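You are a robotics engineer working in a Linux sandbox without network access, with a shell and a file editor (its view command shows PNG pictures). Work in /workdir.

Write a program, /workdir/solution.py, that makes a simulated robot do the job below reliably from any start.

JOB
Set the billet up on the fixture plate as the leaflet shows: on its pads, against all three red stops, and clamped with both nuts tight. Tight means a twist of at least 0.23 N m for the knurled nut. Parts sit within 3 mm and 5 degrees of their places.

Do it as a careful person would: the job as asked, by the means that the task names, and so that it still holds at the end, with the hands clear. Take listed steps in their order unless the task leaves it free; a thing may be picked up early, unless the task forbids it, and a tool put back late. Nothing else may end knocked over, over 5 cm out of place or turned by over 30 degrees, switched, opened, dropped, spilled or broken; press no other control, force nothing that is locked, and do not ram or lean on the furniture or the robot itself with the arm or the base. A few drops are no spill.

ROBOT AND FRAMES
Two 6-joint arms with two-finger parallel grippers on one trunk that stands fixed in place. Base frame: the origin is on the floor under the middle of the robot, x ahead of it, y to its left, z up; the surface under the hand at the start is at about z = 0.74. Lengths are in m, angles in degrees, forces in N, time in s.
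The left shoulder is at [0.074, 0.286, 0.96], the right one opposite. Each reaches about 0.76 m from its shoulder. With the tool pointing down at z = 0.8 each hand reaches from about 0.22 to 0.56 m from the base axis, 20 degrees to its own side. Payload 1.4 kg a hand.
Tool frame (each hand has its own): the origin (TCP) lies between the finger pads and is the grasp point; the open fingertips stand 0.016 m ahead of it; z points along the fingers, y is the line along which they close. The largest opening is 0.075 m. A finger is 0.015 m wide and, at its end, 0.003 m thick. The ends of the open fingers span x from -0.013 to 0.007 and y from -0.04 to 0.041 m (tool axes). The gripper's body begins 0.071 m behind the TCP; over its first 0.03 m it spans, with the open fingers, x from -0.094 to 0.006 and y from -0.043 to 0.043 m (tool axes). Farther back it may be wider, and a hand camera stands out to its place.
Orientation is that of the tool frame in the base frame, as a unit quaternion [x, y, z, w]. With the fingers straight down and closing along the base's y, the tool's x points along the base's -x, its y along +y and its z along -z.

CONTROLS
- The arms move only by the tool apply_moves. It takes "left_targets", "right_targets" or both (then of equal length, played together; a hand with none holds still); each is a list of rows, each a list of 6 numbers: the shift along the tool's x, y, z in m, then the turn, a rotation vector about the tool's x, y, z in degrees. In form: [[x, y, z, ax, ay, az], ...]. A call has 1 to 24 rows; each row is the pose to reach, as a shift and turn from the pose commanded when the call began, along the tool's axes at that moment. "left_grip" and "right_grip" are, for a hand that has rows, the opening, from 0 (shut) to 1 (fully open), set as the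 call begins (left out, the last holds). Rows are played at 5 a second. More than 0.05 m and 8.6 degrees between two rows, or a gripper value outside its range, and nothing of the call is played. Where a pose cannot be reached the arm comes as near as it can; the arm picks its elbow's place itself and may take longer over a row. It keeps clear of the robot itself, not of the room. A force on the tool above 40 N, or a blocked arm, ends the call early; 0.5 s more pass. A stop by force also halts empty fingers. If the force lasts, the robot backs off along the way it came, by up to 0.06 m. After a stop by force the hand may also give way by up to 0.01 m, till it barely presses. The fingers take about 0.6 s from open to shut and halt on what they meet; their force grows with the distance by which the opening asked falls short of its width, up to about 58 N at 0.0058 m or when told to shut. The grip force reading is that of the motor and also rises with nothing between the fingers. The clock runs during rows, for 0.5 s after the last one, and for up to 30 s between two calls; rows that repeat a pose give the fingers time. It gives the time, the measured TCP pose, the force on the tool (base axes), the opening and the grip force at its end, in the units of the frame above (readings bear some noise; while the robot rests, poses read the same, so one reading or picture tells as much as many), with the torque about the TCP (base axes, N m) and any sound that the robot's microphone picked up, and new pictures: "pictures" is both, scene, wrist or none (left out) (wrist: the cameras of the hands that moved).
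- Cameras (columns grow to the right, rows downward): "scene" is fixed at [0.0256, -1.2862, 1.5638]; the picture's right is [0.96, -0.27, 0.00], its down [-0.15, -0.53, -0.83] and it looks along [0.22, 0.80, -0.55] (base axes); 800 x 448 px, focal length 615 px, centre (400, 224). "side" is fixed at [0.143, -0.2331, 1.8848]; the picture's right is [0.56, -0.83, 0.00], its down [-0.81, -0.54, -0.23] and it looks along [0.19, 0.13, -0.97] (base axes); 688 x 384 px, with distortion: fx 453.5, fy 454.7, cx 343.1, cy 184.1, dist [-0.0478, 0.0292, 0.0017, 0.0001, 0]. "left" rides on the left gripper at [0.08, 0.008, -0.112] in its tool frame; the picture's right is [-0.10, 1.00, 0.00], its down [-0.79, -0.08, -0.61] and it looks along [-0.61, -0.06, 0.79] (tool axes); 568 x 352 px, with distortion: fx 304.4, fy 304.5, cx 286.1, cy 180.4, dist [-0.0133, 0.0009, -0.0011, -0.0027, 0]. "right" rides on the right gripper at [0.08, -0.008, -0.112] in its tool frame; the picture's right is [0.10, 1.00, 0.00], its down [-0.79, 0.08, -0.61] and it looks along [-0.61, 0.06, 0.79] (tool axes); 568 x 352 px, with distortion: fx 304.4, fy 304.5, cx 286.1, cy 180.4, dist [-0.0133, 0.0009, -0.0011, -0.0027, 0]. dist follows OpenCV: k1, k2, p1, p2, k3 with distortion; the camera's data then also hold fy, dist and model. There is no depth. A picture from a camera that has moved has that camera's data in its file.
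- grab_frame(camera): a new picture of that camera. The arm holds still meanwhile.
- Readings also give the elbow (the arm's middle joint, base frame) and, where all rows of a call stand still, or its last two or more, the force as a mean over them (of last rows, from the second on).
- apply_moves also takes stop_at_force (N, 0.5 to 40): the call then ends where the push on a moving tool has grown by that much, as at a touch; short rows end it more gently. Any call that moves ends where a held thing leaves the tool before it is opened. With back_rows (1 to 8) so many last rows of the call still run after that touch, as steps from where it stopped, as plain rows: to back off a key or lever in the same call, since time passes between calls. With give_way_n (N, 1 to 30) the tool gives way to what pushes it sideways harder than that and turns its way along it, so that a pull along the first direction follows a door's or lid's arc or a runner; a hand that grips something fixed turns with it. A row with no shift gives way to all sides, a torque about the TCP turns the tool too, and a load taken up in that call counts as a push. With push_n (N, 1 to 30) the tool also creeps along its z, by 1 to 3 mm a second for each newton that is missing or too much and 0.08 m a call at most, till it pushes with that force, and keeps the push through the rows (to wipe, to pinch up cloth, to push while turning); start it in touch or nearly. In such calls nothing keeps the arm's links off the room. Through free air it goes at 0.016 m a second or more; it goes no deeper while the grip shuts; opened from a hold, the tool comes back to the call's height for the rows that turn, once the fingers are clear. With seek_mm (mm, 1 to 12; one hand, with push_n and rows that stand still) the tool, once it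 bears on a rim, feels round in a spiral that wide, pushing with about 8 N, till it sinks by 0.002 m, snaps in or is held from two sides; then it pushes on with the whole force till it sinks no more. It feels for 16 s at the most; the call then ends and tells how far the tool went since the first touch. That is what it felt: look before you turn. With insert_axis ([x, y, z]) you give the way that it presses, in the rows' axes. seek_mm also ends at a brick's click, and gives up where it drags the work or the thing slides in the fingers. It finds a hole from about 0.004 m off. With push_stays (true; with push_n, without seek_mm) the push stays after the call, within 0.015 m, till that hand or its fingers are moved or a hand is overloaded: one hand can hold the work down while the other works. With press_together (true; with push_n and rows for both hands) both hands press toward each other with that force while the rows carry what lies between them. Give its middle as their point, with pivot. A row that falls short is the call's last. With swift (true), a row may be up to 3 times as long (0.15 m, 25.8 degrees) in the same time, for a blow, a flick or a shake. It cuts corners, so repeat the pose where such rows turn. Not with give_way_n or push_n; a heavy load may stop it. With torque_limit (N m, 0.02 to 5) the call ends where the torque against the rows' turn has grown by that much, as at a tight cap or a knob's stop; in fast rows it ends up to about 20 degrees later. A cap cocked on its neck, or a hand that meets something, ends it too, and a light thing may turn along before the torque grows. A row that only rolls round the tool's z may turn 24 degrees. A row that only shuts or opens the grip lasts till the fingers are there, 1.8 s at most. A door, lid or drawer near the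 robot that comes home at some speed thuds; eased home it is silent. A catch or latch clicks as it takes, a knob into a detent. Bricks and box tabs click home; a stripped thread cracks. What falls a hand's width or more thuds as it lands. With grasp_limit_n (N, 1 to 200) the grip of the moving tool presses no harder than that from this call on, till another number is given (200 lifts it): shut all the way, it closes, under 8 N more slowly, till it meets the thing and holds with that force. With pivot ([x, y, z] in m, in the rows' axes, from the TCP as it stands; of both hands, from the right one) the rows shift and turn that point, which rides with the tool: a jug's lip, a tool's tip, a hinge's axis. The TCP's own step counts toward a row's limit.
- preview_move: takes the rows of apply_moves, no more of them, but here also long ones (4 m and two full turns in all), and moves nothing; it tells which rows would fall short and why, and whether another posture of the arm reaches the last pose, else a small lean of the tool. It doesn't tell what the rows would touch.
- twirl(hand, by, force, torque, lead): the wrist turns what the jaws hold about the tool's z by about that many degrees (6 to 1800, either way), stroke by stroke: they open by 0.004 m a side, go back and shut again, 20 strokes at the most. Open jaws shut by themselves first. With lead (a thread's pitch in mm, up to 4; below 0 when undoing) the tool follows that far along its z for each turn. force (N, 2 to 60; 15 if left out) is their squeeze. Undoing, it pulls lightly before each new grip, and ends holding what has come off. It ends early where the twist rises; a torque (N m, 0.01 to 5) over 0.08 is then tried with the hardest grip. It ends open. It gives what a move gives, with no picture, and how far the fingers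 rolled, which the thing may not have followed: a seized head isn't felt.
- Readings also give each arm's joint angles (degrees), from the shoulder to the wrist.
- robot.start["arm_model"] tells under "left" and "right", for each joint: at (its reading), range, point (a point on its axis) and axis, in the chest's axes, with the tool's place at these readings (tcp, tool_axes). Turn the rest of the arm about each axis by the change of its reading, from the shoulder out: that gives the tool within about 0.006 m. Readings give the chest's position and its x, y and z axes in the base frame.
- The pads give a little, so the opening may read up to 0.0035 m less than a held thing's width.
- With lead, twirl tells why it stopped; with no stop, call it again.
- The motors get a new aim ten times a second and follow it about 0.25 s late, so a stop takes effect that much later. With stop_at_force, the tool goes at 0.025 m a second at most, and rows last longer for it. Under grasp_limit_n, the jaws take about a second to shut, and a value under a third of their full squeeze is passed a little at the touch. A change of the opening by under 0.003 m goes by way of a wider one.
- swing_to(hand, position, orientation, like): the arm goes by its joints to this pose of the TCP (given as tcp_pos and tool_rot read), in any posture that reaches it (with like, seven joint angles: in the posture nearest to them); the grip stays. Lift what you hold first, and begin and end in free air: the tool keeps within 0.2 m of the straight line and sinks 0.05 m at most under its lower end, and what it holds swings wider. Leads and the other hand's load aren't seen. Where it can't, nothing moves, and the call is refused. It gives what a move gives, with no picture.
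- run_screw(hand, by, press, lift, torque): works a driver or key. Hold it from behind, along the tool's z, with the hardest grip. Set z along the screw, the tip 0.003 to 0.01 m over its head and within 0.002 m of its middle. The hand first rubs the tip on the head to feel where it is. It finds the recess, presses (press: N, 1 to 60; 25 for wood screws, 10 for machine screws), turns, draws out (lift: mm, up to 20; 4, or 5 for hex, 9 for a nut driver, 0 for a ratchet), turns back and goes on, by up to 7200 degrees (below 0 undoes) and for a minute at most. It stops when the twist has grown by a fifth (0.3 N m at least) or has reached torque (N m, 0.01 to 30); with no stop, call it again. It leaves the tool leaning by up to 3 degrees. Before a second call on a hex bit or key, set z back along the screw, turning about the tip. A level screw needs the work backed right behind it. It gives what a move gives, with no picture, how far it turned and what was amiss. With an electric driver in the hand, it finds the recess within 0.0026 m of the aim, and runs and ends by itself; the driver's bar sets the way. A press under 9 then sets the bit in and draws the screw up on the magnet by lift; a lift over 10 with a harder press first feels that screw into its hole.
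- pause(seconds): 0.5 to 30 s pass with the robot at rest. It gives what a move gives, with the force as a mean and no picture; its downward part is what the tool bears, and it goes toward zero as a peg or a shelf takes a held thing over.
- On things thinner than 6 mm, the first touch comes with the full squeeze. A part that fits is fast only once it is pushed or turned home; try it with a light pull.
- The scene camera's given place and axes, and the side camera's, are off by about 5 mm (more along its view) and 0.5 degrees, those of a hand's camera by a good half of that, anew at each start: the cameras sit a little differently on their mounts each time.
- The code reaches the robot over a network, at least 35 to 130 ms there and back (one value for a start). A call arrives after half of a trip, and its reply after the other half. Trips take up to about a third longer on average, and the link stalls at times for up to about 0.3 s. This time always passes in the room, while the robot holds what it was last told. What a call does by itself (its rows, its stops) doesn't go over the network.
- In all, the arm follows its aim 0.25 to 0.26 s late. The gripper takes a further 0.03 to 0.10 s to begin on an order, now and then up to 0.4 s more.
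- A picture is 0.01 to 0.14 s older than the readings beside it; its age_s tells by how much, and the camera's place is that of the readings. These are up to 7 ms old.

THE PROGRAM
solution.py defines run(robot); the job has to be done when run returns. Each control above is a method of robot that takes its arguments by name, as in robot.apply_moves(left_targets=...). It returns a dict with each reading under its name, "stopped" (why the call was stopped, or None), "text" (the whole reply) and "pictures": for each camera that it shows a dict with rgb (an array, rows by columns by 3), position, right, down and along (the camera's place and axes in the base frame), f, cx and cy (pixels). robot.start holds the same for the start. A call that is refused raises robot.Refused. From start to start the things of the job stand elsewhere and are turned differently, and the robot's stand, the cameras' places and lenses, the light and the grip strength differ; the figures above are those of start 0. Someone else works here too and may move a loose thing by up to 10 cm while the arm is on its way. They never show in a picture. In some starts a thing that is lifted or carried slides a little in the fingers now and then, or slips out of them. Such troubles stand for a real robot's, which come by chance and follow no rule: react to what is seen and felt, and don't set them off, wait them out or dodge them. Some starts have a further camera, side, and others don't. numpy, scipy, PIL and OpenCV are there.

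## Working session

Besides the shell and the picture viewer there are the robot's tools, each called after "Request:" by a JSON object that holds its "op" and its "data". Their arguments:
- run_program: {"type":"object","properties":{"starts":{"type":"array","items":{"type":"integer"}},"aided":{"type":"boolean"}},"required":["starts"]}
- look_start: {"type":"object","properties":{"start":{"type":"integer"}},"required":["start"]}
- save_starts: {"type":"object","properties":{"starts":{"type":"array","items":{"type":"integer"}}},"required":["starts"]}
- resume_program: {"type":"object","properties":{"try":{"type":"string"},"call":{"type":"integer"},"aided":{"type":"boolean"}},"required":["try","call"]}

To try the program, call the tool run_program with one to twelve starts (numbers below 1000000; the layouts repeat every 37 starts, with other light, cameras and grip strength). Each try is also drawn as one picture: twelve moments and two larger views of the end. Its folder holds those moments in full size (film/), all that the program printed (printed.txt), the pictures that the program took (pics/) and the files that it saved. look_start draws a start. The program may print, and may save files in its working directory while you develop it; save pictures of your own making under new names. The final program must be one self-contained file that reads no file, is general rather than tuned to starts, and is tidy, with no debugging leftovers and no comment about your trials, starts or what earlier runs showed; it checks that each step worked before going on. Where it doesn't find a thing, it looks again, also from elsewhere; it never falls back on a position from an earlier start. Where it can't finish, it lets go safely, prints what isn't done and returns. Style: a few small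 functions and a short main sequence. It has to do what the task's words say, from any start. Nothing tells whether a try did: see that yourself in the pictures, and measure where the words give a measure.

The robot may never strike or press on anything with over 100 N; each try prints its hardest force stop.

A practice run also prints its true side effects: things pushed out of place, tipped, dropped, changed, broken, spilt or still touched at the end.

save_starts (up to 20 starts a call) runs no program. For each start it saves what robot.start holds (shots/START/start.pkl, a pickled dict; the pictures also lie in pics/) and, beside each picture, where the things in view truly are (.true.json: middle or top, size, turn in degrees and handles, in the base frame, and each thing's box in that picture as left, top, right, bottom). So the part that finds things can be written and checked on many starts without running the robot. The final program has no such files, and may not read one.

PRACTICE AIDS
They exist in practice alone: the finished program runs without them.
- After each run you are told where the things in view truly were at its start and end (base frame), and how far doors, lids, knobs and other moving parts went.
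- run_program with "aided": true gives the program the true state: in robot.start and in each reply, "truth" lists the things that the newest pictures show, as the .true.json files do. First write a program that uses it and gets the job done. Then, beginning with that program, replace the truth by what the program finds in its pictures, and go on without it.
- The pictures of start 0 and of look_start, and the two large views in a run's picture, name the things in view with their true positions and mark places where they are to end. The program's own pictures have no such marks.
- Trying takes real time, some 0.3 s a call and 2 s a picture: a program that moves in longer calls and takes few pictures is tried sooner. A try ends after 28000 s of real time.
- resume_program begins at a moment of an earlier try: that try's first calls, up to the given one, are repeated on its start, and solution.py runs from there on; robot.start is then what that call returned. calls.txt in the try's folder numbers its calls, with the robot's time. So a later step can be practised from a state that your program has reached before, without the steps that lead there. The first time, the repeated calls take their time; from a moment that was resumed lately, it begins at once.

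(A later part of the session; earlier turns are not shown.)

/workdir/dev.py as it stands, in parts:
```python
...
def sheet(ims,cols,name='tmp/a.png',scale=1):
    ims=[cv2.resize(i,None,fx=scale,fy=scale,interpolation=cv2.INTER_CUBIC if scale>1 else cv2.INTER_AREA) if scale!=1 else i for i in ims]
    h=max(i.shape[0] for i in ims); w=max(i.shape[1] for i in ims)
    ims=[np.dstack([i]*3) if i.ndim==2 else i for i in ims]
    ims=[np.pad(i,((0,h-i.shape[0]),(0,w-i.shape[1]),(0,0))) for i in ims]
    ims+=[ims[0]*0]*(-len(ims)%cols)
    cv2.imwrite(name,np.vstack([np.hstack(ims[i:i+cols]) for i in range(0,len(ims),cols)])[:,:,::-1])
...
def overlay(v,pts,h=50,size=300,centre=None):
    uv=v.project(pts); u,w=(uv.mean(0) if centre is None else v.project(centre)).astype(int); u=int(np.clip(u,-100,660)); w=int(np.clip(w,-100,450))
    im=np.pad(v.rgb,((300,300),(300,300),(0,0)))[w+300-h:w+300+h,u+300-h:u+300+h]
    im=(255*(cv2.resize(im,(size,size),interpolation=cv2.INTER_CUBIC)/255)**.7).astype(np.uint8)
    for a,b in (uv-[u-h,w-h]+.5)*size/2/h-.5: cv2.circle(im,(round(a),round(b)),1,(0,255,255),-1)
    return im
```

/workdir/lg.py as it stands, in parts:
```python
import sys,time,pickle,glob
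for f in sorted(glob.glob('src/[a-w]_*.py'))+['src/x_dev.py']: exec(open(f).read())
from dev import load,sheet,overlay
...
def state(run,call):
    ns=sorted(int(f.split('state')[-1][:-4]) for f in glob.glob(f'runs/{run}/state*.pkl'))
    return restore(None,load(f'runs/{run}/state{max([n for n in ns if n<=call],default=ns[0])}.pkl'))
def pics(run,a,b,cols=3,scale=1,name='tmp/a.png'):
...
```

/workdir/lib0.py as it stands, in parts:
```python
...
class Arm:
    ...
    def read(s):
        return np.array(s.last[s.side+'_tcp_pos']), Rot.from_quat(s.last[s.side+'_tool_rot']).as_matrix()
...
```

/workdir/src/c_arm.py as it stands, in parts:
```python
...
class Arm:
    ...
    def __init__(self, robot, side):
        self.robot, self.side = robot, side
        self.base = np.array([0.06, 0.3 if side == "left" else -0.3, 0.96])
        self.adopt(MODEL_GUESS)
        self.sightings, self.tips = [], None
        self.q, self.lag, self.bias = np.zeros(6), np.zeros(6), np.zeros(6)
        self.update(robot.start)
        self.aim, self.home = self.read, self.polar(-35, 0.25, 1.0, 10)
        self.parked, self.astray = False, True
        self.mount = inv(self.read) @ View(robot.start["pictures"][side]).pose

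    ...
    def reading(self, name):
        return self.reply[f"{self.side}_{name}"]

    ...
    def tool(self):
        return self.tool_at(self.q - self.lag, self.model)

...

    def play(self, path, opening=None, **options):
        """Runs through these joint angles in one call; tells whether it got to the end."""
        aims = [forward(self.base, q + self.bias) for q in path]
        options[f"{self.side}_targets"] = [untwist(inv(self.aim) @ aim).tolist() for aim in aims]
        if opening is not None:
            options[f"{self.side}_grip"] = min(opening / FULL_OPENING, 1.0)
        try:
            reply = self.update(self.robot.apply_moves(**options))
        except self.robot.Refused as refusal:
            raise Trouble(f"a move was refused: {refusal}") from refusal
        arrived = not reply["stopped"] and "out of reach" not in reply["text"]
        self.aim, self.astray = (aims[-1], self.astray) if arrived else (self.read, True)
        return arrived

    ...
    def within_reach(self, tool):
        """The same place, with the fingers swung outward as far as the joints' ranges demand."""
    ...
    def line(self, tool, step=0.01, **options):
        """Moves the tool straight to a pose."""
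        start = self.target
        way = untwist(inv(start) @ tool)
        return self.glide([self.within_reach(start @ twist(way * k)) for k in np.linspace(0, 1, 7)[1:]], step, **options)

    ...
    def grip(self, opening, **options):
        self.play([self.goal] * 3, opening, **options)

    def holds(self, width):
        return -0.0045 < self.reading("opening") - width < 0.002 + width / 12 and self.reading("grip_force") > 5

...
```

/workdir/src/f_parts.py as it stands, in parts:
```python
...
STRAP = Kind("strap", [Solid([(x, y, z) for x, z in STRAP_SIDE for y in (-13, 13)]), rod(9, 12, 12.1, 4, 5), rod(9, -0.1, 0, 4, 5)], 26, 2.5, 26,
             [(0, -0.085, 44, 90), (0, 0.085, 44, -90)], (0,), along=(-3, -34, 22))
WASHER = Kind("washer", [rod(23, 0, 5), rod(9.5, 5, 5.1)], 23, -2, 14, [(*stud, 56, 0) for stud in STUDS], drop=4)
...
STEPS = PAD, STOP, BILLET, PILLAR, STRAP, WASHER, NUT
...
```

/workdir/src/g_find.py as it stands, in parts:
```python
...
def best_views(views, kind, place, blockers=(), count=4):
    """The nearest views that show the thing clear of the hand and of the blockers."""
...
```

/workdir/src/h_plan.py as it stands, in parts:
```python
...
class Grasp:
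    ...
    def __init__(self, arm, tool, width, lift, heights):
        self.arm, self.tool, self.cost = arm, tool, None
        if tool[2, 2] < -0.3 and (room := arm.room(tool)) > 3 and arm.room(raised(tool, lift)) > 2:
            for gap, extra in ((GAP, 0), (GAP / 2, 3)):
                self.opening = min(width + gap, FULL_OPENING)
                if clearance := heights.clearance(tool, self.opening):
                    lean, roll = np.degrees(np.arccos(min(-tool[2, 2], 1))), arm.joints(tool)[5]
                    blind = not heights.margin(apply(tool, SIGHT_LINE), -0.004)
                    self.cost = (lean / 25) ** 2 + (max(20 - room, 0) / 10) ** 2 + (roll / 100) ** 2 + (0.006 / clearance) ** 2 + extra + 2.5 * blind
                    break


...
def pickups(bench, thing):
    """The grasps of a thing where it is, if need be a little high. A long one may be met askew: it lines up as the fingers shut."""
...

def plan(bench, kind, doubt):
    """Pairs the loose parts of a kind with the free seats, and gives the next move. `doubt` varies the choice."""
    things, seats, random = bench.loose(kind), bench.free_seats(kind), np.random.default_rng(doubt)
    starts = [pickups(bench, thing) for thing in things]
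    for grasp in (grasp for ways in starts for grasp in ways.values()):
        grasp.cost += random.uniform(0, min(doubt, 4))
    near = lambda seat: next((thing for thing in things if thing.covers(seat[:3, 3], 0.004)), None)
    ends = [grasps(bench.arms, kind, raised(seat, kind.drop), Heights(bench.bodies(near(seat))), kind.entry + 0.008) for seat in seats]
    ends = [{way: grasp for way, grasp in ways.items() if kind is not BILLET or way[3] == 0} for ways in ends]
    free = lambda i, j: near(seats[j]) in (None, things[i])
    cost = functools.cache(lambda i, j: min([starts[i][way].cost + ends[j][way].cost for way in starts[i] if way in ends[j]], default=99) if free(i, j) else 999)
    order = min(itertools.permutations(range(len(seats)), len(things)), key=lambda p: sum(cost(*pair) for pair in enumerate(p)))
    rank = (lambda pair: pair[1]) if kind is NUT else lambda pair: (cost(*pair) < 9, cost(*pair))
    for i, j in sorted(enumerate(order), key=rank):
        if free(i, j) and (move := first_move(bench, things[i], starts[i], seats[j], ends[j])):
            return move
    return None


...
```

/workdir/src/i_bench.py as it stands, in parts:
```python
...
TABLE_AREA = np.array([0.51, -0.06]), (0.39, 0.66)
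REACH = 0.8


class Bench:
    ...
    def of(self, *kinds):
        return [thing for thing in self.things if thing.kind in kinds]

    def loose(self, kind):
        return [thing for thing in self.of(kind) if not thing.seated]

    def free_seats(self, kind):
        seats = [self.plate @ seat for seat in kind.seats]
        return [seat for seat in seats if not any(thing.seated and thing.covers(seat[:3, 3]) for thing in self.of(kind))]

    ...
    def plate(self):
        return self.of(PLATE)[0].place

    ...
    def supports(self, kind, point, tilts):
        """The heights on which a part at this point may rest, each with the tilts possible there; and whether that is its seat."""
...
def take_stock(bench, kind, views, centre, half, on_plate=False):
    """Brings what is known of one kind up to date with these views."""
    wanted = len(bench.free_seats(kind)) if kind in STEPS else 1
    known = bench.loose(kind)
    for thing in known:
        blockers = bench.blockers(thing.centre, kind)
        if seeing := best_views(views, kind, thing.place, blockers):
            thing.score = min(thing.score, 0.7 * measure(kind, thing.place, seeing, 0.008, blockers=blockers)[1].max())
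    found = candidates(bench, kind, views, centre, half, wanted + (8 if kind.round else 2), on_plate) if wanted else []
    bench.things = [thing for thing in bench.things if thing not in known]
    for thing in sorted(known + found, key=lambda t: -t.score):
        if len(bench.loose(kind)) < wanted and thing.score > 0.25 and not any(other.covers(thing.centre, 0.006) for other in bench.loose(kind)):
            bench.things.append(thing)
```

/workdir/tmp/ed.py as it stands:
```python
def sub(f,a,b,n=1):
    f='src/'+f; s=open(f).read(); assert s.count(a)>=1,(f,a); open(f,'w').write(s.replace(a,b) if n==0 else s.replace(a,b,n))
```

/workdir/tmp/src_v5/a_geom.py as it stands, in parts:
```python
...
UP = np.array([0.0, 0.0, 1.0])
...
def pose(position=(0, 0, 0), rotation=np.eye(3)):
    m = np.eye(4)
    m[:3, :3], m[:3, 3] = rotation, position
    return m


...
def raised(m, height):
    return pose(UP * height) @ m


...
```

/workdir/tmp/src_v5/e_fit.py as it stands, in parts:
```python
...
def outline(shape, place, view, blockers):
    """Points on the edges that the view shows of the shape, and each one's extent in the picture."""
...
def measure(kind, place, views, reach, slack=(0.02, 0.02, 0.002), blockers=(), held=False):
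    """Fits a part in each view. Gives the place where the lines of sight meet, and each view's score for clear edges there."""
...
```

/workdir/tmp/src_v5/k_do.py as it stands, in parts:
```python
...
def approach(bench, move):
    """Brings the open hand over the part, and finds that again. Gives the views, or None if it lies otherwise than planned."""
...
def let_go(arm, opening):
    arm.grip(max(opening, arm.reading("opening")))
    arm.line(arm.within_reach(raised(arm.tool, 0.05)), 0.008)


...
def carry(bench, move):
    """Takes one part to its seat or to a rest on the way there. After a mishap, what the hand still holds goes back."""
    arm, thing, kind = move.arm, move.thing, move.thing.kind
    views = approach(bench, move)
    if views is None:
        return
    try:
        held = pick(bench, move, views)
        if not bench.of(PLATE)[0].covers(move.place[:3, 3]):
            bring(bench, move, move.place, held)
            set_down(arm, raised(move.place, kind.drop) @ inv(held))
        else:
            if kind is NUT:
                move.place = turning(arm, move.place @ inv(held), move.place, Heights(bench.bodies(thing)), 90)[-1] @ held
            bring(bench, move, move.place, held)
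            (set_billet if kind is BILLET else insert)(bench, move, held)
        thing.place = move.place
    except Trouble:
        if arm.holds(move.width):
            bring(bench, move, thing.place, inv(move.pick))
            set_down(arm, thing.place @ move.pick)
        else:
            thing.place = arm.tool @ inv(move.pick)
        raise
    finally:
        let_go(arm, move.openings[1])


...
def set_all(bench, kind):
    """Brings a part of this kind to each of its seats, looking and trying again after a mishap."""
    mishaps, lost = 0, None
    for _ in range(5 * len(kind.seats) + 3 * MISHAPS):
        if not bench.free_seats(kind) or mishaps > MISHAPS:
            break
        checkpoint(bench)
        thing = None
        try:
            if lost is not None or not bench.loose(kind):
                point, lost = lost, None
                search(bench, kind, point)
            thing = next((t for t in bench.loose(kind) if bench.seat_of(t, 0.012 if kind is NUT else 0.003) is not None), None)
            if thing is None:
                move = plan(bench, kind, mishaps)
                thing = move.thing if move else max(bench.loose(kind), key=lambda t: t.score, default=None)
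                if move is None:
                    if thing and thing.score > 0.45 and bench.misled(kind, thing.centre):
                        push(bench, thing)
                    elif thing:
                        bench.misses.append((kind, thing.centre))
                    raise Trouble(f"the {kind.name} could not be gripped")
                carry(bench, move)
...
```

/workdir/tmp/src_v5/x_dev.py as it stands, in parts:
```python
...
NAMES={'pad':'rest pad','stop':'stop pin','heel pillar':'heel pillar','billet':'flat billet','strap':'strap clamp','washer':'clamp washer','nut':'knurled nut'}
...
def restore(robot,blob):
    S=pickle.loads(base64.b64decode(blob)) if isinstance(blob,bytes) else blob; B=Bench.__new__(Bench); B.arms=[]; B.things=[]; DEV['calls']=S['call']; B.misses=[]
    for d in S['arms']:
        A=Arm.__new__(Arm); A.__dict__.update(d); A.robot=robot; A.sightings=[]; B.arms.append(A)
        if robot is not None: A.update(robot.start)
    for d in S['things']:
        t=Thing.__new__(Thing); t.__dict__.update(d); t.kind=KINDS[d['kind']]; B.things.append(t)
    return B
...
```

```bash
cd /workdir; cut -c1-200 $(ls -d runs/*_start40 | tail -1)/notes.txt | grep -vE "plugs|refine"; grep -nE "DROP|TROUBLE|search|END|push|plan" runs/035_start49/notes.txt | cut -c1-190 | tail -48
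```

```text
839 --- checkpoint
839 plan strap right (-10, 0, -3, False) 1.9 2.8 direct
848 approach [(1.49, array([ 0.8, -0.6,  0. ]))]
853 gripped 0.0254 [-0.5  1.   0.6]
858 line up [-0.2 -1.   0.3] [1.66 1.52 1.06 0.92 0.98] [0.3 0.3 0.2]
865 insert 0 0 [0 0] [ 0.5 -0.6 -0.8] [1. 0. 2.]
867 --- checkpoint
872 confirm True [-1.  -0.8  0.   0.   0.  -0. ]
872 --- checkpoint
934 search all [(0.38, array([0.181, 0.49 , 0.746]), -1.0)]
934 plan strap left (140, 180, 22, False) 6.5 28.4 [[0.53, -0.02, 0.78], [0.48, -0.83, 0.29]]
943 approach []
943 --- checkpoint
943 plan strap left (140, 180, 22, True) 7.9 29.8 [[0.53, -0.02, 0.78], [0.48, -0.83, 0.29]]
953 approach []
962 gripped 0.0 [-1.7 -0.5  3.4]
964 TROUBLE the strap was not picked up
964 --- checkpoint
972 search 3 []
980 search 6 [(0.53, array([0.19 , 0.352, 0.753]), 0.0)]
1042 search all [(0.53, array([0.19 , 0.352, 0.753]), 0.0)]
1042 TROUBLE the strap could not be gripped
1042 --- checkpoint
1050 search 3 [(0.46, array([0.189, 0.259, 0.753]), 0.0)]
1059 search 6 [(0.46, array([0.189, 0.259, 0.753]), 0.0)]
1121 search all [(0.52, array([ 0.186, -0.461,  0.746]), -1.0)]
1121 TROUBLE the strap could not be gripped
1121 --- checkpoint
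1128 search 3 []
1135 search 6 [(0.4, array([ 0.194, -0.266,  0.753]), 0.0)]
1197 search all [(1.22, array([ 0.438, -0.32 ,  0.753]), 0.0)]
1197 plan strap right (-10, -90, -3, False) 1.0 20.3 [[0.23, -0.37, 0.75], [-0.37, -0.64, 0.67]]
1206 approach [(1.21, array([-1.2, -0.1, -0. ]))]
1211 gripped 0.0119 [ 0.2 -0.4  0.9]
1220 --- checkpoint
1220 plan strap right (-10, -90, -3, False) 4.8 24.1 [[0.23, -0.37, 0.75], [-0.37, -0.64, 0.67]]
1229 approach [(0.98, array([-2.6, -7.6, -0.9]))]
1229 --- checkpoint
1229 plan strap right (-5, -90, -3, True) 2.0 21.1 [[0.23, -0.37, 0.75], [-0.37, -0.64, 0.67]]
1237 approach [(1.07, array([ 0.3, -0.3, -0. ]))]
1244 gripped 0.0119 [0.  0.  0.3]
1254 --- checkpoint
1254 plan strap right (-10, -90, -3, False) 4.8 24.1 [[0.23, -0.37, 0.75], [-0.37, -0.64, 0.67]]
1263 approach [(1.06, array([-3.3, -9.5, -0.9]))]
1263 --- checkpoint
1263 plan strap right (-5, -90, -3, True) 2.0 21.1 [[0.23, -0.37, 0.75], [-0.37, -0.64, 0.67]]
1272 approach [(1.01, array([ 0.5, -0.5,  0.1]))]
1277 gripped 0.0119 [ 0.4 -0.2 -0.5]
1287 --- checkpoint
1287 plan strap right (-10, -90, -3, False) 4.8 24.1 [[0.23, -0.37, 0.75], [-0.37, -0.64, 0.67]]
1296 approach [(1.08, array([-6.7, -9.2, -0.8]))]
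1296 --- checkpoint
1296 plan strap right (-5, -90, -3, True) 2.1 21.3 [[0.23, -0.37, 0.75], [-0.37, -0.64, 0.67]]
1304 approach [(1.02, array([-0. ,  0.1,  0.5]))]
1310 gripped 0.0119 [0.6 0.1 0.3]
1319 --- checkpoint
1319 plan strap right (-10, -90, -3, False) 4.8 24.1 [[0.23, -0.37, 0.75], [-0.37, -0.64, 0.67]]
1328 approach [(0.98, array([-2.7, -7.4, -0.7]))]
1328 --- checkpoint
1328 plan strap right (-5, -90, -3, True) 2.0 21.1 [[0.23, -0.37, 0.75], [-0.37, -0.64, 0.67]]
1337 approach [(1.11, array([ 0.6, -0.5, -0.3]))]
1343 gripped 0.0119 [0.1 0.2 0.5]
1352 --- checkpoint
1352 plan strap right (-10, -90, -3, False) 4.8 24.1 [[0.23, -0.37, 0.75], [-0.37, -0.64, 0.67]]
1361 approach [(1.0, array([-4.2, -7.9, -0.4]))]
1361 --- checkpoint
1361 plan strap right (-5, -90, -3, True) 2.0 21.2 [[0.23, -0.37, 0.75], [-0.37, -0.64, 0.67]]
1370 approach [(0.98, array([-0.5,  0.3, -0.7]))]
1377 gripped 0.0119 [0.3 0.  0.4]
1386 --- checkpoint
1386 plan strap right (-10, -90, -3, False) 4.8 24.1 [[0.23, -0.37, 0.75], [-0.37, -0.64, 0.67]]
1395 approach [(0.99, array([-3.2, -8.4, -0.7]))]
1395 --- checkpoint
1395 plan strap right (-5, -90, -3, True) 2.0 21.1 [[0.23, -0.37, 0.75], [-0.37, -0.64, 0.67]]
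1403 approach [(1.15, array([ 0.3, -0.4, -0.1]))]
1410 gripped 0.0119 [0.5 0.  0.1]
1419 --- checkpoint
1419 plan strap right (-10, -90, -3, False) 4.8 24.1 [[0.23, -0.37, 0.75], [-0.37, -0.64, 0.67]]
1428 approach [(1.03, array([-2.7, -7.6, -0.5]))]
1428 --- checkpoint
1428 plan strap right (-5, -90, -3, True) 2.0 21.1 [[0.23, -0.37, 0.75], [-0.37, -0.64, 0.67]]
1436 approach [(0.96, array([-3.4,  1.9,  0.1]))]
1441 gripped 0.0119 [-0.1 -0.1  0.6]
1451 --- checkpoint
1451 plan strap right (-10, -90, -3, False) 4.8 24.1 [[0.23, -0.37, 0.75], [-0.37, -0.64, 0.67]]
1460 approach [(0.96, array([-4. , -8.1, -0.6]))]
1460 --- checkpoint
1460 plan strap right (-5, -90, -3, True) 2.0 21.2 [[0.23, -0.37, 0.75], [-0.37, -0.64, 0.67]]
1468 approach [(1.21, array([ 0.4, -0.5, -0.2]))]
1474 gripped 0.0119 [ 0.8 -0.7  0.4]
1484 --- checkpoint
1484 plan strap right (-10, -90, -3, False) 4.8 24.1 [[0.23, -0.37, 0.75], [-0.37, -0.64, 0.67]]
1493 approach [(0.87, array([-6.4, -8.8, -0.6]))]
1493 --- checkpoint
1493 plan strap right (-5, -90, -3, True) 2.0 21.2 [[0.23, -0.37, 0.75], [-0.37, -0.64, 0.67]]
1502 approach [(0.96, array([ 0.4, -0.6, -0.1]))]
1509 gripped 0.0119 [ 0.7 -0.  -0.1]
1519 --- checkpoint
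1519 plan strap right (-10, -90, -3, False) 4.8 24.1 [[0.23, -0.37, 0.75], [-0.37, -0.64, 0.67]]
1528 approach [(0.93, array([-4.2, -9.2, -0.6]))]
1528 --- checkpoint
1528 plan strap right (-5, -90, -3, True) 2.0 21.2 [[0.23, -0.37, 0.75], [-0.37, -0.64, 0.67]]
1536 approach [(0.99, array([-1.8,  1.4,  0.2]))]
1542 gripped 0.0119 [ 0.  -1.   0.3]
1552 --- checkpoint
1552 plan strap right (-10, -90, -3, False) 4.8 24.1 [[0.23, -0.37, 0.75], [-0.37, -0.64, 0.67]]
1561 approach [(0.92, array([-5.3, -8.1, -0.6]))]
1561 --- checkpoint
1561 plan strap right (-5, -90, -3, True) 2.0 21.2 [[0.23, -0.37, 0.75], [-0.37, -0.64, 0.67]]
1569 approach [(1.09, array([ 0.5, -0.6, -0.5]))]
1578 gripped 0.0119 [-0.2 -0.4 -0.8]
1588 --- checkpoint
1588 plan strap right (-10, -90, -3, False) 4.8 24.1 [[0.23, -0.37, 0.75], [-0.37, -0.64, 0.67]]
1597 approach [(0.97, array([-5.4, -8. , -0.8]))]
1597 --- checkpoint
1597 plan strap right (-5, -90, -3, True) 2.0 21.2 [[0.23, -0.37, 0.75], [-0.37, -0.64, 0.67]]
1605 approach [(0.84, array([-3.3,  1.8,  0.2]))]
1610 gripped 0.0119 [ 0.4  0.1 -0.1]
1620 --- checkpoint
1620 plan strap right (-10, -90, -3, False) 4.8 24.1 [[0.23, -0.37, 0.75], [-0.37, -0.64, 0.67]]
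1629 approach [(0.86, array([-3.5, -9.2, -0.6]))]
1629 --- checkpoint
1629 plan strap right (-5, -90, -3, True) 2.0 21.1 [[0.23, -0.37, 0.75], [-0.37, -0.64, 0.67]]
1638 approach [(0.96, array([-1.4,  0.9, -0.1]))]
1644 gripped 0.0119 [ 0.6 -0.8  1.1]
1654 --- checkpoint
1654 plan strap right (-10, -90, -3, False) 4.8 24.1 [[0.23, -0.37, 0.75], [-0.37, -0.64, 0.67]]
1663 approach [(1.0, array([ -4.4, -11.3,  -0.7]))]
1663 END Traceback (most recent call last):
  File "solution.py", line 1620, in run
    for kind in ONLY: set_all(bench,kind)
                      ~~~~~~~^^^^^^^^^^^^
  File "solution.py", line 1491, in set_all
    raise Trouble(f"a {kind.name} is not in its place")
<run_path>.Trouble: a strap is not in its place

1663 --- checkpoint
9:114 TROUBLE induced drop
11:122 search 3 [(1.37, array([0.319, 0.132, 0.754]), 1.0), (1.21, array([0.376, 0.182, 0.754]), 1.0), (0.74, array([0.437, 0.034, 0.773]), 0.0)]
12:134 search 7 [(1.48, array([0.319, 0.132, 0.754]), 1.0), (1.21, array([0.376, 0.182, 0.754]), 1.0), (0.74, array([0.437, 0.034, 0.773]), 0.0)]
13:196 search all [(1.48, array([0.319, 0.132, 0.754]), 1.0), (1.33, array([0.377, 0.182, 0.754]), 1.0), (0.74, array([0.437, 0.034, 0.773]), 0.0)]
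14:196 search truth {(0.432, 0.038, 0.772): 90, (0.312, 0.134, 0.753): 0, (0.369, 0.185, 0.753): 0}
15:196 plan pad left (-90, 0, 0, False) 0.4 11.4 [[0.3, -0.12, 0.75], [0.0, 1.0, 0.0]]
21:219 plan pad left (5, 0, 0, False) 0.3 0.5 direct
35:250 plan pad left (10, 0, 0, False) 0.6 1.3 direct
52:293 plan pad right (60, 0, 0, False) 2.2 8.1 direct
66:321 plan stop left (10, 0, 0, False) 0.3 0.6 direct
71:340 DROP stop plate [0.048 0.077 0.869]
72:342 TROUBLE induced drop
74:353 search 3 [(2.16, array([ 0.534, -0.012,  0.748]), 0.0), (1.39, array([0.3  , 0.223, 0.763]), 1.0), (1.13, array([0.676, 0.304, 0.763]), 1.0)]
75:353 search truth {(0.67, 0.309, 0.762): 0, (0.529, -0.007, 0.748): 90, (0.293, 0.224, 0.762): 0}
76:353 plan stop left (-50, 0, 0, False) 3.6 10.5 direct
83:384 TROUBLE the left hand met something on its way down
85:394 search 3 [(1.66, array([ 0.536, -0.011,  0.748]), 0.0), (1.39, array([0.3  , 0.223, 0.763]), 1.0), (1.13, array([0.676, 0.304, 0.763]), 1.0)]
86:394 search truth {(0.67, 0.309, 0.762): 0, (0.531, -0.006, 0.748): 90, (0.293, 0.224, 0.762): 0}
87:394 plan stop left (-50, 0, 0, False) 6.7 13.7 direct
114:536 TROUBLE the stop did not go to its place
116:546 search 3 [(1.61, array([ 0.538, -0.011,  0.748]), 0.0), (1.39, array([0.3  , 0.223, 0.763]), 1.0), (1.13, array([0.676, 0.304, 0.763]), 1.0)]
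117:546 search truth {(0.67, 0.309, 0.762): 0, (0.533, -0.007, 0.748): 90, (0.293, 0.224, 0.762): 0}
118:546 plan stop left (-50, 0, 0, False) 6.4 13.4 direct
125:576 TROUBLE the left hand met something on its way down
127:586 search 3 [(1.63, array([ 0.537, -0.011,  0.748]), 0.0), (1.39, array([0.3  , 0.223, 0.763]), 1.0), (1.1, array([0.676, 0.304, 0.763]), 1.0)]
128:586 search truth {(0.67, 0.309, 0.762): 0, (0.531, -0.007, 0.748): 90, (0.293, 0.224, 0.762): 0}
129:586 plan stop left (-55, 0, 0, False) 7.3 15.1 direct
156:731 TROUBLE the stop did not go to its place
158:744 search 3 [(1.62, array([ 0.538, -0.009,  0.748]), 0.0), (1.39, array([0.3  , 0.223, 0.763]), 1.0), (1.03, array([0.676, 0.304, 0.763]), 1.0)]
159:744 search truth {(0.67, 0.309, 0.762): 0, (0.532, -0.005, 0.748): 90, (0.293, 0.224, 0.762): 0}
160:744 plan stop left (-55, 0, 0, False) 6.6 14.4 direct
163:752 TROUBLE the stop is no longer where it was
165:762 search 3 [(1.39, array([0.3  , 0.223, 0.763]), 1.0), (1.29, array([0.545, 0.046, 0.748]), 0.0), (1.03, array([0.676, 0.304, 0.763]), 1.0)]
166:762 search truth {(0.67, 0.309, 0.762): 0, (0.54, 0.05, 0.748): 90, (0.293, 0.224, 0.762): 0}
167:762 plan stop left (10, 0, 0, False) 0.6 0.9 direct
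181:795 plan stop left (35, 0, 0, False) 4.4 6.5 direct
195:824 TROUBLE the stop could not be gripped
197:833 search 3 [(1.01, array([ 0.466, -0.06 ,  0.773]), 0.0)]
198:833 search truth {(0.46, -0.04, 0.774): 0, (0.54, 0.05, 0.748): 90, (0.46, 0.02, 0.774): 0}
199:833 plan stop right (95, 0, 0, False) 1.5 12.7 [[0.27, -0.29, 0.75], [0.87, -0.5, 0.0]]
202:838 TROUBLE the stop is no longer where it was
204:850 search 3 [(0.75, array([0.545, 0.047, 0.748]), 0.0)]
205:864 search 7 [(0.75, array([0.545, 0.047, 0.748]), 0.0)]
206:926 search all [(0.75, array([0.545, 0.047, 0.748]), 0.0)]
207:926 search truth {(0.46, -0.04, 0.774): 0, (0.54, 0.05, 0.748): 90, (0.46, 0.02, 0.774): 0}
209:932 push plan (40.0, 'right', array([0.   , 0.034, 0.   ])) (40.6, 'right', array([-0.017,  0.029,  0.   ])) (42.1, 'right', array([0.017, 0.029, 0.   ]))
210:937 pushed [ 3. 33.  1.] [-5. -4.  0.] [([0.46, -0.04, 0.774], 26.0), ([0.54, 0.065, 0.748], -28.0), ([0.46, 0.02, 0.774], 90.0)]
211:939 TROUBLE the stop could not be gripped
```

```bash
cd /workdir; sed -n 76,114p runs/035_start49/notes.txt | cut -c1-170; cat > tmp/x.py <<'EOF'
exec(open('lg.py').read())
pics('035_start49',353,440,cols=3,scale=.75)
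EOF
python - < tmp/x.py
```

```text
353 plan stop left (-50, 0, 0, False) 3.6 10.5 direct
358 approach [(1.52, array([ 1.3, -0. ,  0.7]))]
358 refine [1.73 1.81] [-0.5  0.3  0.2]
362 refine [1.69 1.78 2.01] [-0.4  0.1  0. ]
368 gripped 0.0147 [-1.3 -0.8 -0.2]
374 plugs 53
374 line up [ 0.3 -1.7 -1.1] [2.22] [-0.2  0.  -0.2]
384 TROUBLE the left hand met something on its way down
384 --- checkpoint
394 search 3 [(1.66, array([ 0.536, -0.011,  0.748]), 0.0), (1.39, array([0.3  , 0.223, 0.763]), 1.0), (1.13, array([0.676, 0.304, 0.763]), 1.0)]
394 search truth {(0.67, 0.309, 0.762): 0, (0.531, -0.006, 0.748): 90, (0.293, 0.224, 0.762): 0}
394 plan stop left (-50, 0, 0, False) 6.7 13.7 direct
401 approach [(1.47, array([ 1. , -0.1,  0.4]))]
401 refine [1.63 1.9 ] [ 0.  -0.   0.2]
404 refine [1.63 1.9  2.1 ] [-0.2 -0.  -0. ]
409 gripped 0.0144 [1.1 0.  0.4]
415 plugs 44
415 line up [ 0.9  0.  -0.8] [1.72] [-0.8  0.  -0.6]
422 insert 0 0 [0 0] [-2.4 -2.8 12.3] [-4.  3.  5.]
424 plugs 46
424 line up [ 1.3 -1.  -0.4] [1.57] [-0.5  0.1 -0.3]
431 insert 0 0 [0 0] [-2.9 -1.5 11.7] [-4.  4.  7.]
439 insert 1 0 [0 0] [-2.6 -1.3 11.7] [-6.  4.  5.]
447 insert -1 0 [0 0] [-3.4 -6.3 12.6] [-8.  2.  8.]
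449 plugs 43
449 line up [ 1.9 -0.3 -0.4] [1.88] [ 0.2 -0.1  0.1]
456 insert 0 0 [0 0] [-1.6 -0.2 11.1] [-10.   3.   7.]
464 insert 2 0 [0 0] [-1.9 -0.4 11.9] [-6.  4.  5.]
472 insert -2 0 [0 0] [-4.3 -7.6 12.6] [-8.  3.  8.]
478 insert 0 0.8 [0 0] [-1.9 -0.8 11.2] [-6.  3.  6.]
486 insert 0 -0.8 [0 0] [-3.5 -2.3 12.3] [-6.  5.  5.]
488 plugs 44
488 line up [ 1.8 -0.7 -0.2] [1.73] [-0.2  0.  -0.2]
495 insert 0 0 [0 0] [-3.1 -2.1 11.8] [-6.  6.  6.]
503 insert 3.2 0 [0 0] [-1.1  4.9 12.2] [-6.  3.  5.]
511 insert -3.2 0 [0 0] [-4.2 -8.6 12.5] [-7.  2.  7.]
519 insert 4.5 0 [0 0] [-1.7  4.1 12.1] [-7.  3.  6.]
527 insert -4.5 0 [0 0] [-4.6 -9.9 12.6] [-10.   3.  10.]
536 TROUBLE the stop did not go to its place
```

View /workdir/tmp/a.png

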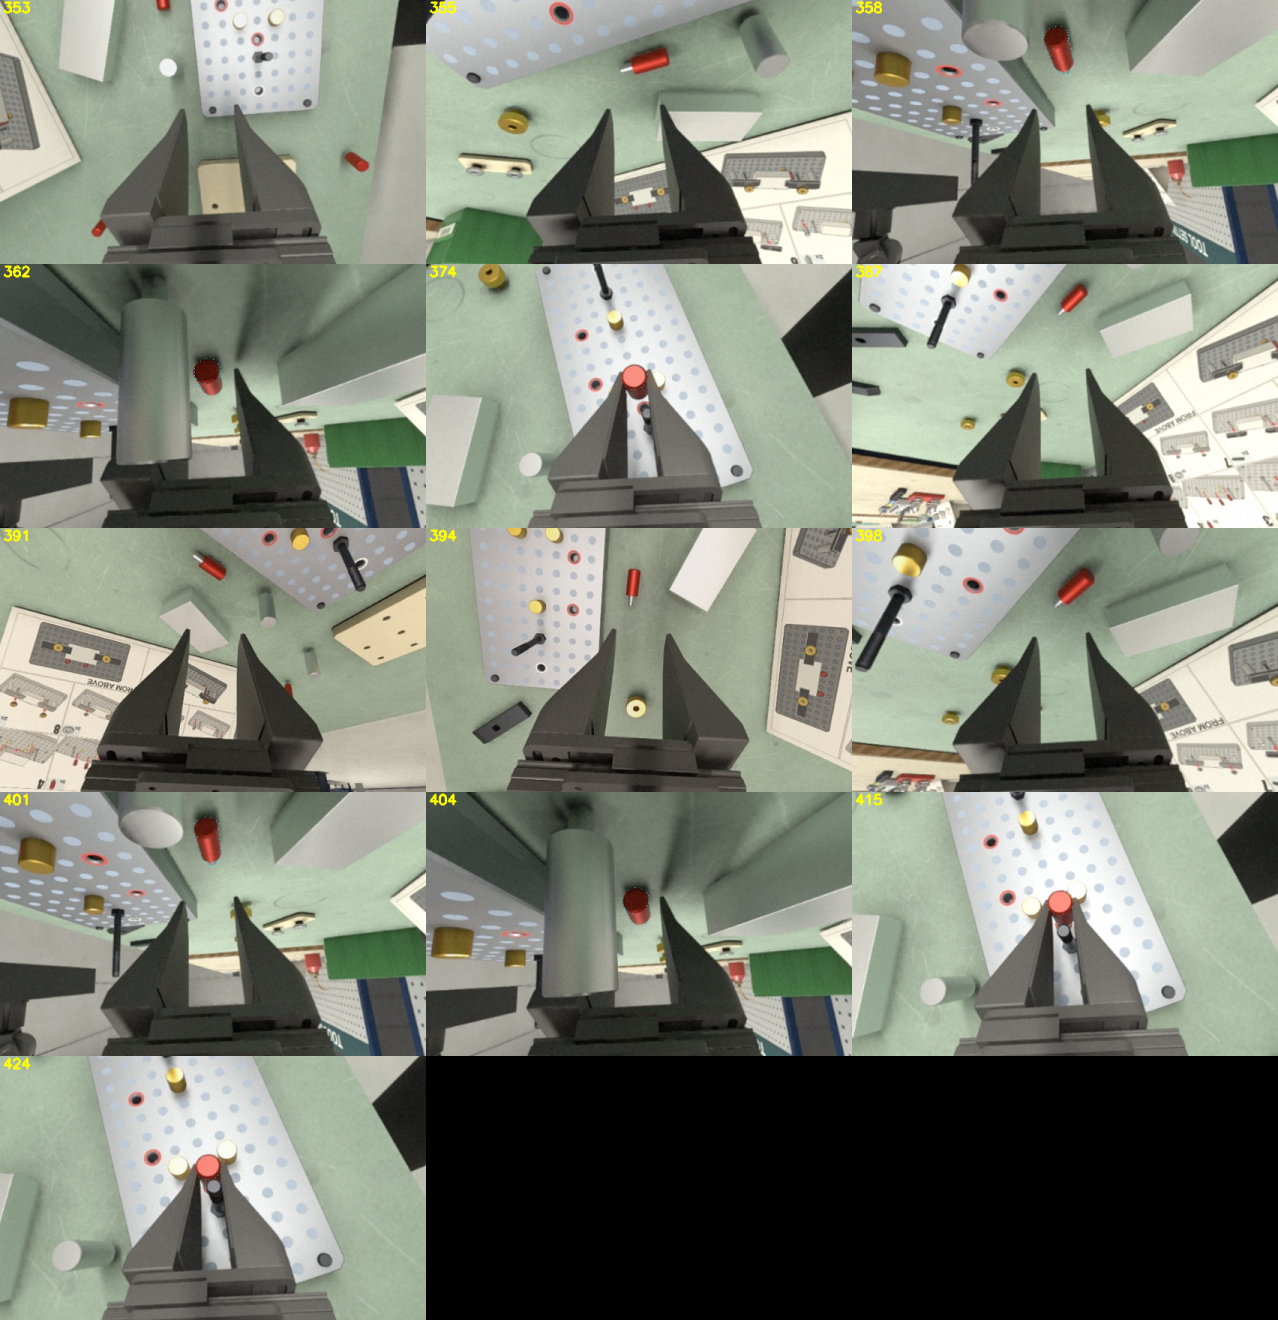

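```bash
cd /workdir && cat > tmp/x.py <<'EOF'
exec(open('tmp/ed.py').read())
sub('c_arm.py','''        self.sightings, self.tips = [], None
''','''        self.sightings, self.tips, self.failures = [], None, []
''')
sub('c_arm.py','''    def play(self, path''','''    def failed_at(self, tool):
        """How often a step went wrong with the tool at about this pose, or over it."""
        return sum(np.linalg.norm((tool - other)[:2, 3]) < 0.02 and np.sum(tool[:3, :3] * other[:3, :3]) > 2.85 for other in self.failures)

    def play(self, path''')
sub('h_plan.py','''                    self.cost = (lean / 25) ** 2 + (max(20 - room, 0) / 10) ** 2 + (roll / 100) ** 2 + (0.006 / clearance) ** 2 + extra + 2.5 * blind
''','''                    self.cost = ((lean / 25) ** 2 + (max(20 - room, 0) / 10) ** 2 + (roll / 100) ** 2 + (0.006 / clearance) ** 2
                                 + extra + 2.5 * blind + 4 * arm.failed_at(tool))
''')
sub('h_plan.py','''def plan(bench, kind, doubt):
    """Pairs the loose parts of a kind with the free seats, and gives the next move. `doubt` varies the choice."""
    things, seats, random = bench.loose(kind), bench.free_seats(kind), np.random.default_rng(doubt)
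    starts = [pickups(bench, thing) for thing in things]
    for grasp in (grasp for ways in starts for grasp in ways.values()):
        grasp.cost += random.uniform(0, min(doubt, 4))
''','''def plan(bench, kind):
    """Pairs the loose parts of a kind with the free seats, and gives the next move."""
    things, seats = bench.loose(kind), bench.free_seats(kind)
    starts = [pickups(bench, thing) for thing in things]
''')
sub('k_do.py','plan(bench, kind, mishaps)','plan(bench, kind)')
sub('k_do.py','''    arm.grip(max(opening, arm.reading("opening")))
    arm.line(arm.within_reach(raised(arm.tool, 0.05)), 0.008)
''','''    """Opens the hand and takes it up, or draws it back if one finger lies under the part."""
    arm.grip(max(opening, arm.reading("opening")))
    away = -arm.tool[:3, 2] if abs(arm.tool[2, 1]) > 0.5 else UP
    arm.line(arm.within_reach(pose(0.05 * away) @ arm.tool), 0.008)
''')
sub('k_do.py','''    views = approach(bench, move)
    if views is None:
        return
    try:
        held''','''    try:
        views = approach(bench, move)
    except Trouble:
        arm.failures.append(arm.tool)
        raise
    if views is None:
        return
    try:
        held''')
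sub('k_do.py','''    except Trouble:
        if arm.holds(move.width):
''','''    except Trouble:
        arm.failures.append(arm.tool)
        if arm.holds(move.width):
''')
sub('k_do.py','''    try:
        views = approach(bench, move)
    except Trouble:
        arm.failures.append(arm.tool)
        raise
''','''    views = approach(bench, move)
''')
sub('k_do.py','''    mishaps, lost = 0, None
''','''    mishaps, lost = 0, None
    for arm in bench.arms:
        arm.failures.clear()
''')
sub('i_bench.py','''    wanted = len(bench.free_seats(kind)) if kind in STEPS else 1
''','''    wanted = len(bench.free_seats(kind)) if kind in STEPS else 1
    floor = np.clip(bench.plate[0, 3] - TABLE_EDGE - centre[0] + half[0], 0, half[0])
    centre, half = centre[:2] + [floor / 2, 0], (half[0] - floor / 2, half[1])
''')
sub('i_bench.py','''REACH = 0.8
''','''TABLE_EDGE = 0.175  # before the middle of the plate
REACH = 0.8
''')
sub('x_dev.py',"A.robot=robot; A.sightings=[];","A.robot=robot; A.sightings=[]; A.failures=[];")
EOF
python - < tmp/x.py; cat > tmp/x.py <<'EOF'
exec(open('lg.py').read())
def tr(V,name):
    return {(tuple(t['centre']),t['yaw'],t['tilt']) for v in V for t in v.truth or [] if t['name']==name}
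for run,c0,a,b,K in (('041_start40',872,873,934,STRAP),('041_start40',1042,1061,1121,STRAP),('040_start38',726,727,788,STRAP),('040_start38',826,851,912,STRAP),('035_start38',789,790,873,WASHER),('035_start38',919,941,1002,WASHER)):
    B=state(run,c0); V,N=views(run,B); vs=[v for c,v in V.items() if a<=c<=b]
    print(run,len(vs),tr(vs,NAMES[K.name]))
    t0=time.time(); take_stock(B,K,vs,*TABLE_AREA,True); print([(round(t.score,2),t.centre,t.place[2,:3]) for t in B.loose(K)],time.time()-t0)
EOF
python - < tmp/x.py
```

```text
041_start40 28 {((0.371, -0.186, 0.814), -90.0, 0), ((0.438, -0.322, 0.753), 127.0, 90)}
[(1.16, array([ 0.44, -0.32,  0.75]), array([0., 1., 0.]))] 10.490947484970093
041_start40 28 {((0.371, -0.186, 0.814), -90.0, 0), ((0.438, -0.322, 0.753), 127.0, 90)}
[(1.17, array([ 0.44, -0.32,  0.75]), array([0., 1., 0.]))] 10.354212522506714
040_start38 28 {((0.369, -0.237, 0.814), -90.0, 0), ((0.319, -0.358, 0.746), -12.0, 180)}
[(1.38, array([ 0.31, -0.36,  0.75]), array([ 0.,  0., -1.]))] 10.529445171356201
040_start38 28 {((0.369, -0.237, 0.814), -90.0, 0), ((0.243, 0.153, 0.746), -94.0, 0)}
[(0.98, array([0.24, 0.15, 0.75]), array([0., 0., 1.]))] 10.091485261917114
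035_start38 35 {((0.365, -0.111, 0.822), 24.0, 180), ((0.564, -0.407, 0.76), -69.0, 0)}
[(1.21, array([ 0.56, -0.41,  0.76]), array([0., 0., 1.])), (0.42, array([ 0.37, -0.07,  0.82]), array([0., 0., 1.]))] 5.035284519195557
035_start38 28 {((0.37, -0.231, 0.823), -143.0, 0), ((0.365, -0.111, 0.822), 24.0, 180)}
[(0.41, array([ 0.36, -0.07,  0.82]), array([0., 0., 1.]))] 3.8991332054138184
```

```bash
cd /workdir; grep -n "failures\|failed_at\|TABLE_EDGE" src/*.py | cut -c1-170; sed -n '/^def carry/,/^def push/p' src/k_do.py; ls -d runs/* | tail -3
```

```text
src/c_arm.py:30:        self.sightings, self.tips, self.failures = [], None, []
src/c_arm.py:78:    def failed_at(self, tool):
src/c_arm.py:80:        return sum(np.linalg.norm((tool - other)[:2, 3]) < 0.02 and np.sum(tool[:3, :3] * other[:3, :3]) > 2.85 for other in self.failures)
src/h_plan.py:75:                                 + extra + 2.5 * blind + 4 * arm.failed_at(tool))
src/i_bench.py:6:TABLE_EDGE = 0.175  # before the middle of the plate
src/i_bench.py:111:    floor = np.clip(bench.plate[0, 3] - TABLE_EDGE - centre[0] + half[0], 0, half[0])
src/k_do.py:163:        arm.failures.append(arm.tool)
src/k_do.py:206:        arm.failures.clear()
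src/x_dev.py:36:        A=Arm.__new__(Arm); A.__dict__.update(d); A.robot=robot; A.sightings=[]; A.failures=[]; B.arms.append(A)
def carry(bench, move):
    """Takes one part to its seat or to a rest on the way there. After a mishap, what the hand still holds goes back."""
    arm, thing, kind = move.arm, move.thing, move.thing.kind
    views = approach(bench, move)
    if views is None:
        return
    try:
        held = pick(bench, move, views)
        if not bench.of(PLATE)[0].covers(move.place[:3, 3]):
            bring(bench, move, move.place, held)
            set_down(arm, raised(move.place, kind.drop) @ inv(held))
        else:
            if kind is NUT:
                move.place = turning(arm, move.place @ inv(held), move.place, Heights(bench.bodies(thing)), 90)[-1] @ held
            bring(bench, move, move.place, held)
            (set_billet if kind is BILLET else insert)(bench, move, held)
        thing.place = move.place
    except Trouble:
        arm.failures.append(arm.tool)
        if arm.holds(move.width):
            bring(bench, move, thing.place, inv(move.pick))
            set_down(arm, thing.place @ move.pick)
        else:
            thing.place = arm.tool @ inv(move.pick)
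        raise
    finally:
        let_go(arm, move.openings[1])


def push(bench, thing):
runs/039_start1006
runs/040_start38
runs/041_start40
```

```bash
cd /workdir && cat > tmp/x.py <<'EOF'
exec(open('lg.py').read())
run='035_start38'; B=state(run,919); V,N=views(run,B); p=np.array([.365,-.111,.822])+np.r_[B.plate[:2,3]-[.37,-.15],0]
vs=best_views([v for c,v in V.items() if 790<=c<=1002],WASHER,pose(p),count=8)
for v in vs: print(v.eye,measure(WASHER,pose(p-[0,0,.002]),[v],.005)[1])
sheet([overlay(v,outline(WASHER.shape,pose(p-[0,0,.002]),v,[])[0][::3],60,300) for v in vs],4)
print([t.place[:3,3]-B.plate[:3,3] for t in B.of(STRAP)])
print(B.supports(WASHER,p,(0,)))
EOF
python - < tmp/x.py
```

```text
[ 0.3  -0.14  1.04] [1.7]
[ 0.29 -0.26  0.98] [1.81]
[ 0.22 -0.04  0.99] [1.24]
[ 0.21 -0.23  0.96] [1.41]
[ 0.47 -0.16  1.04] [1.54]
[ 0.33 -0.25  1.03] [1.83]
[ 0.24 -0.15  1.04] [1.67]
[0.3  0.04 1.02] [1.42]
[array([ 0.  , -0.08,  0.04]), array([-0.  ,  0.08,  0.04])]
([(0.809, (0,))], False)
```

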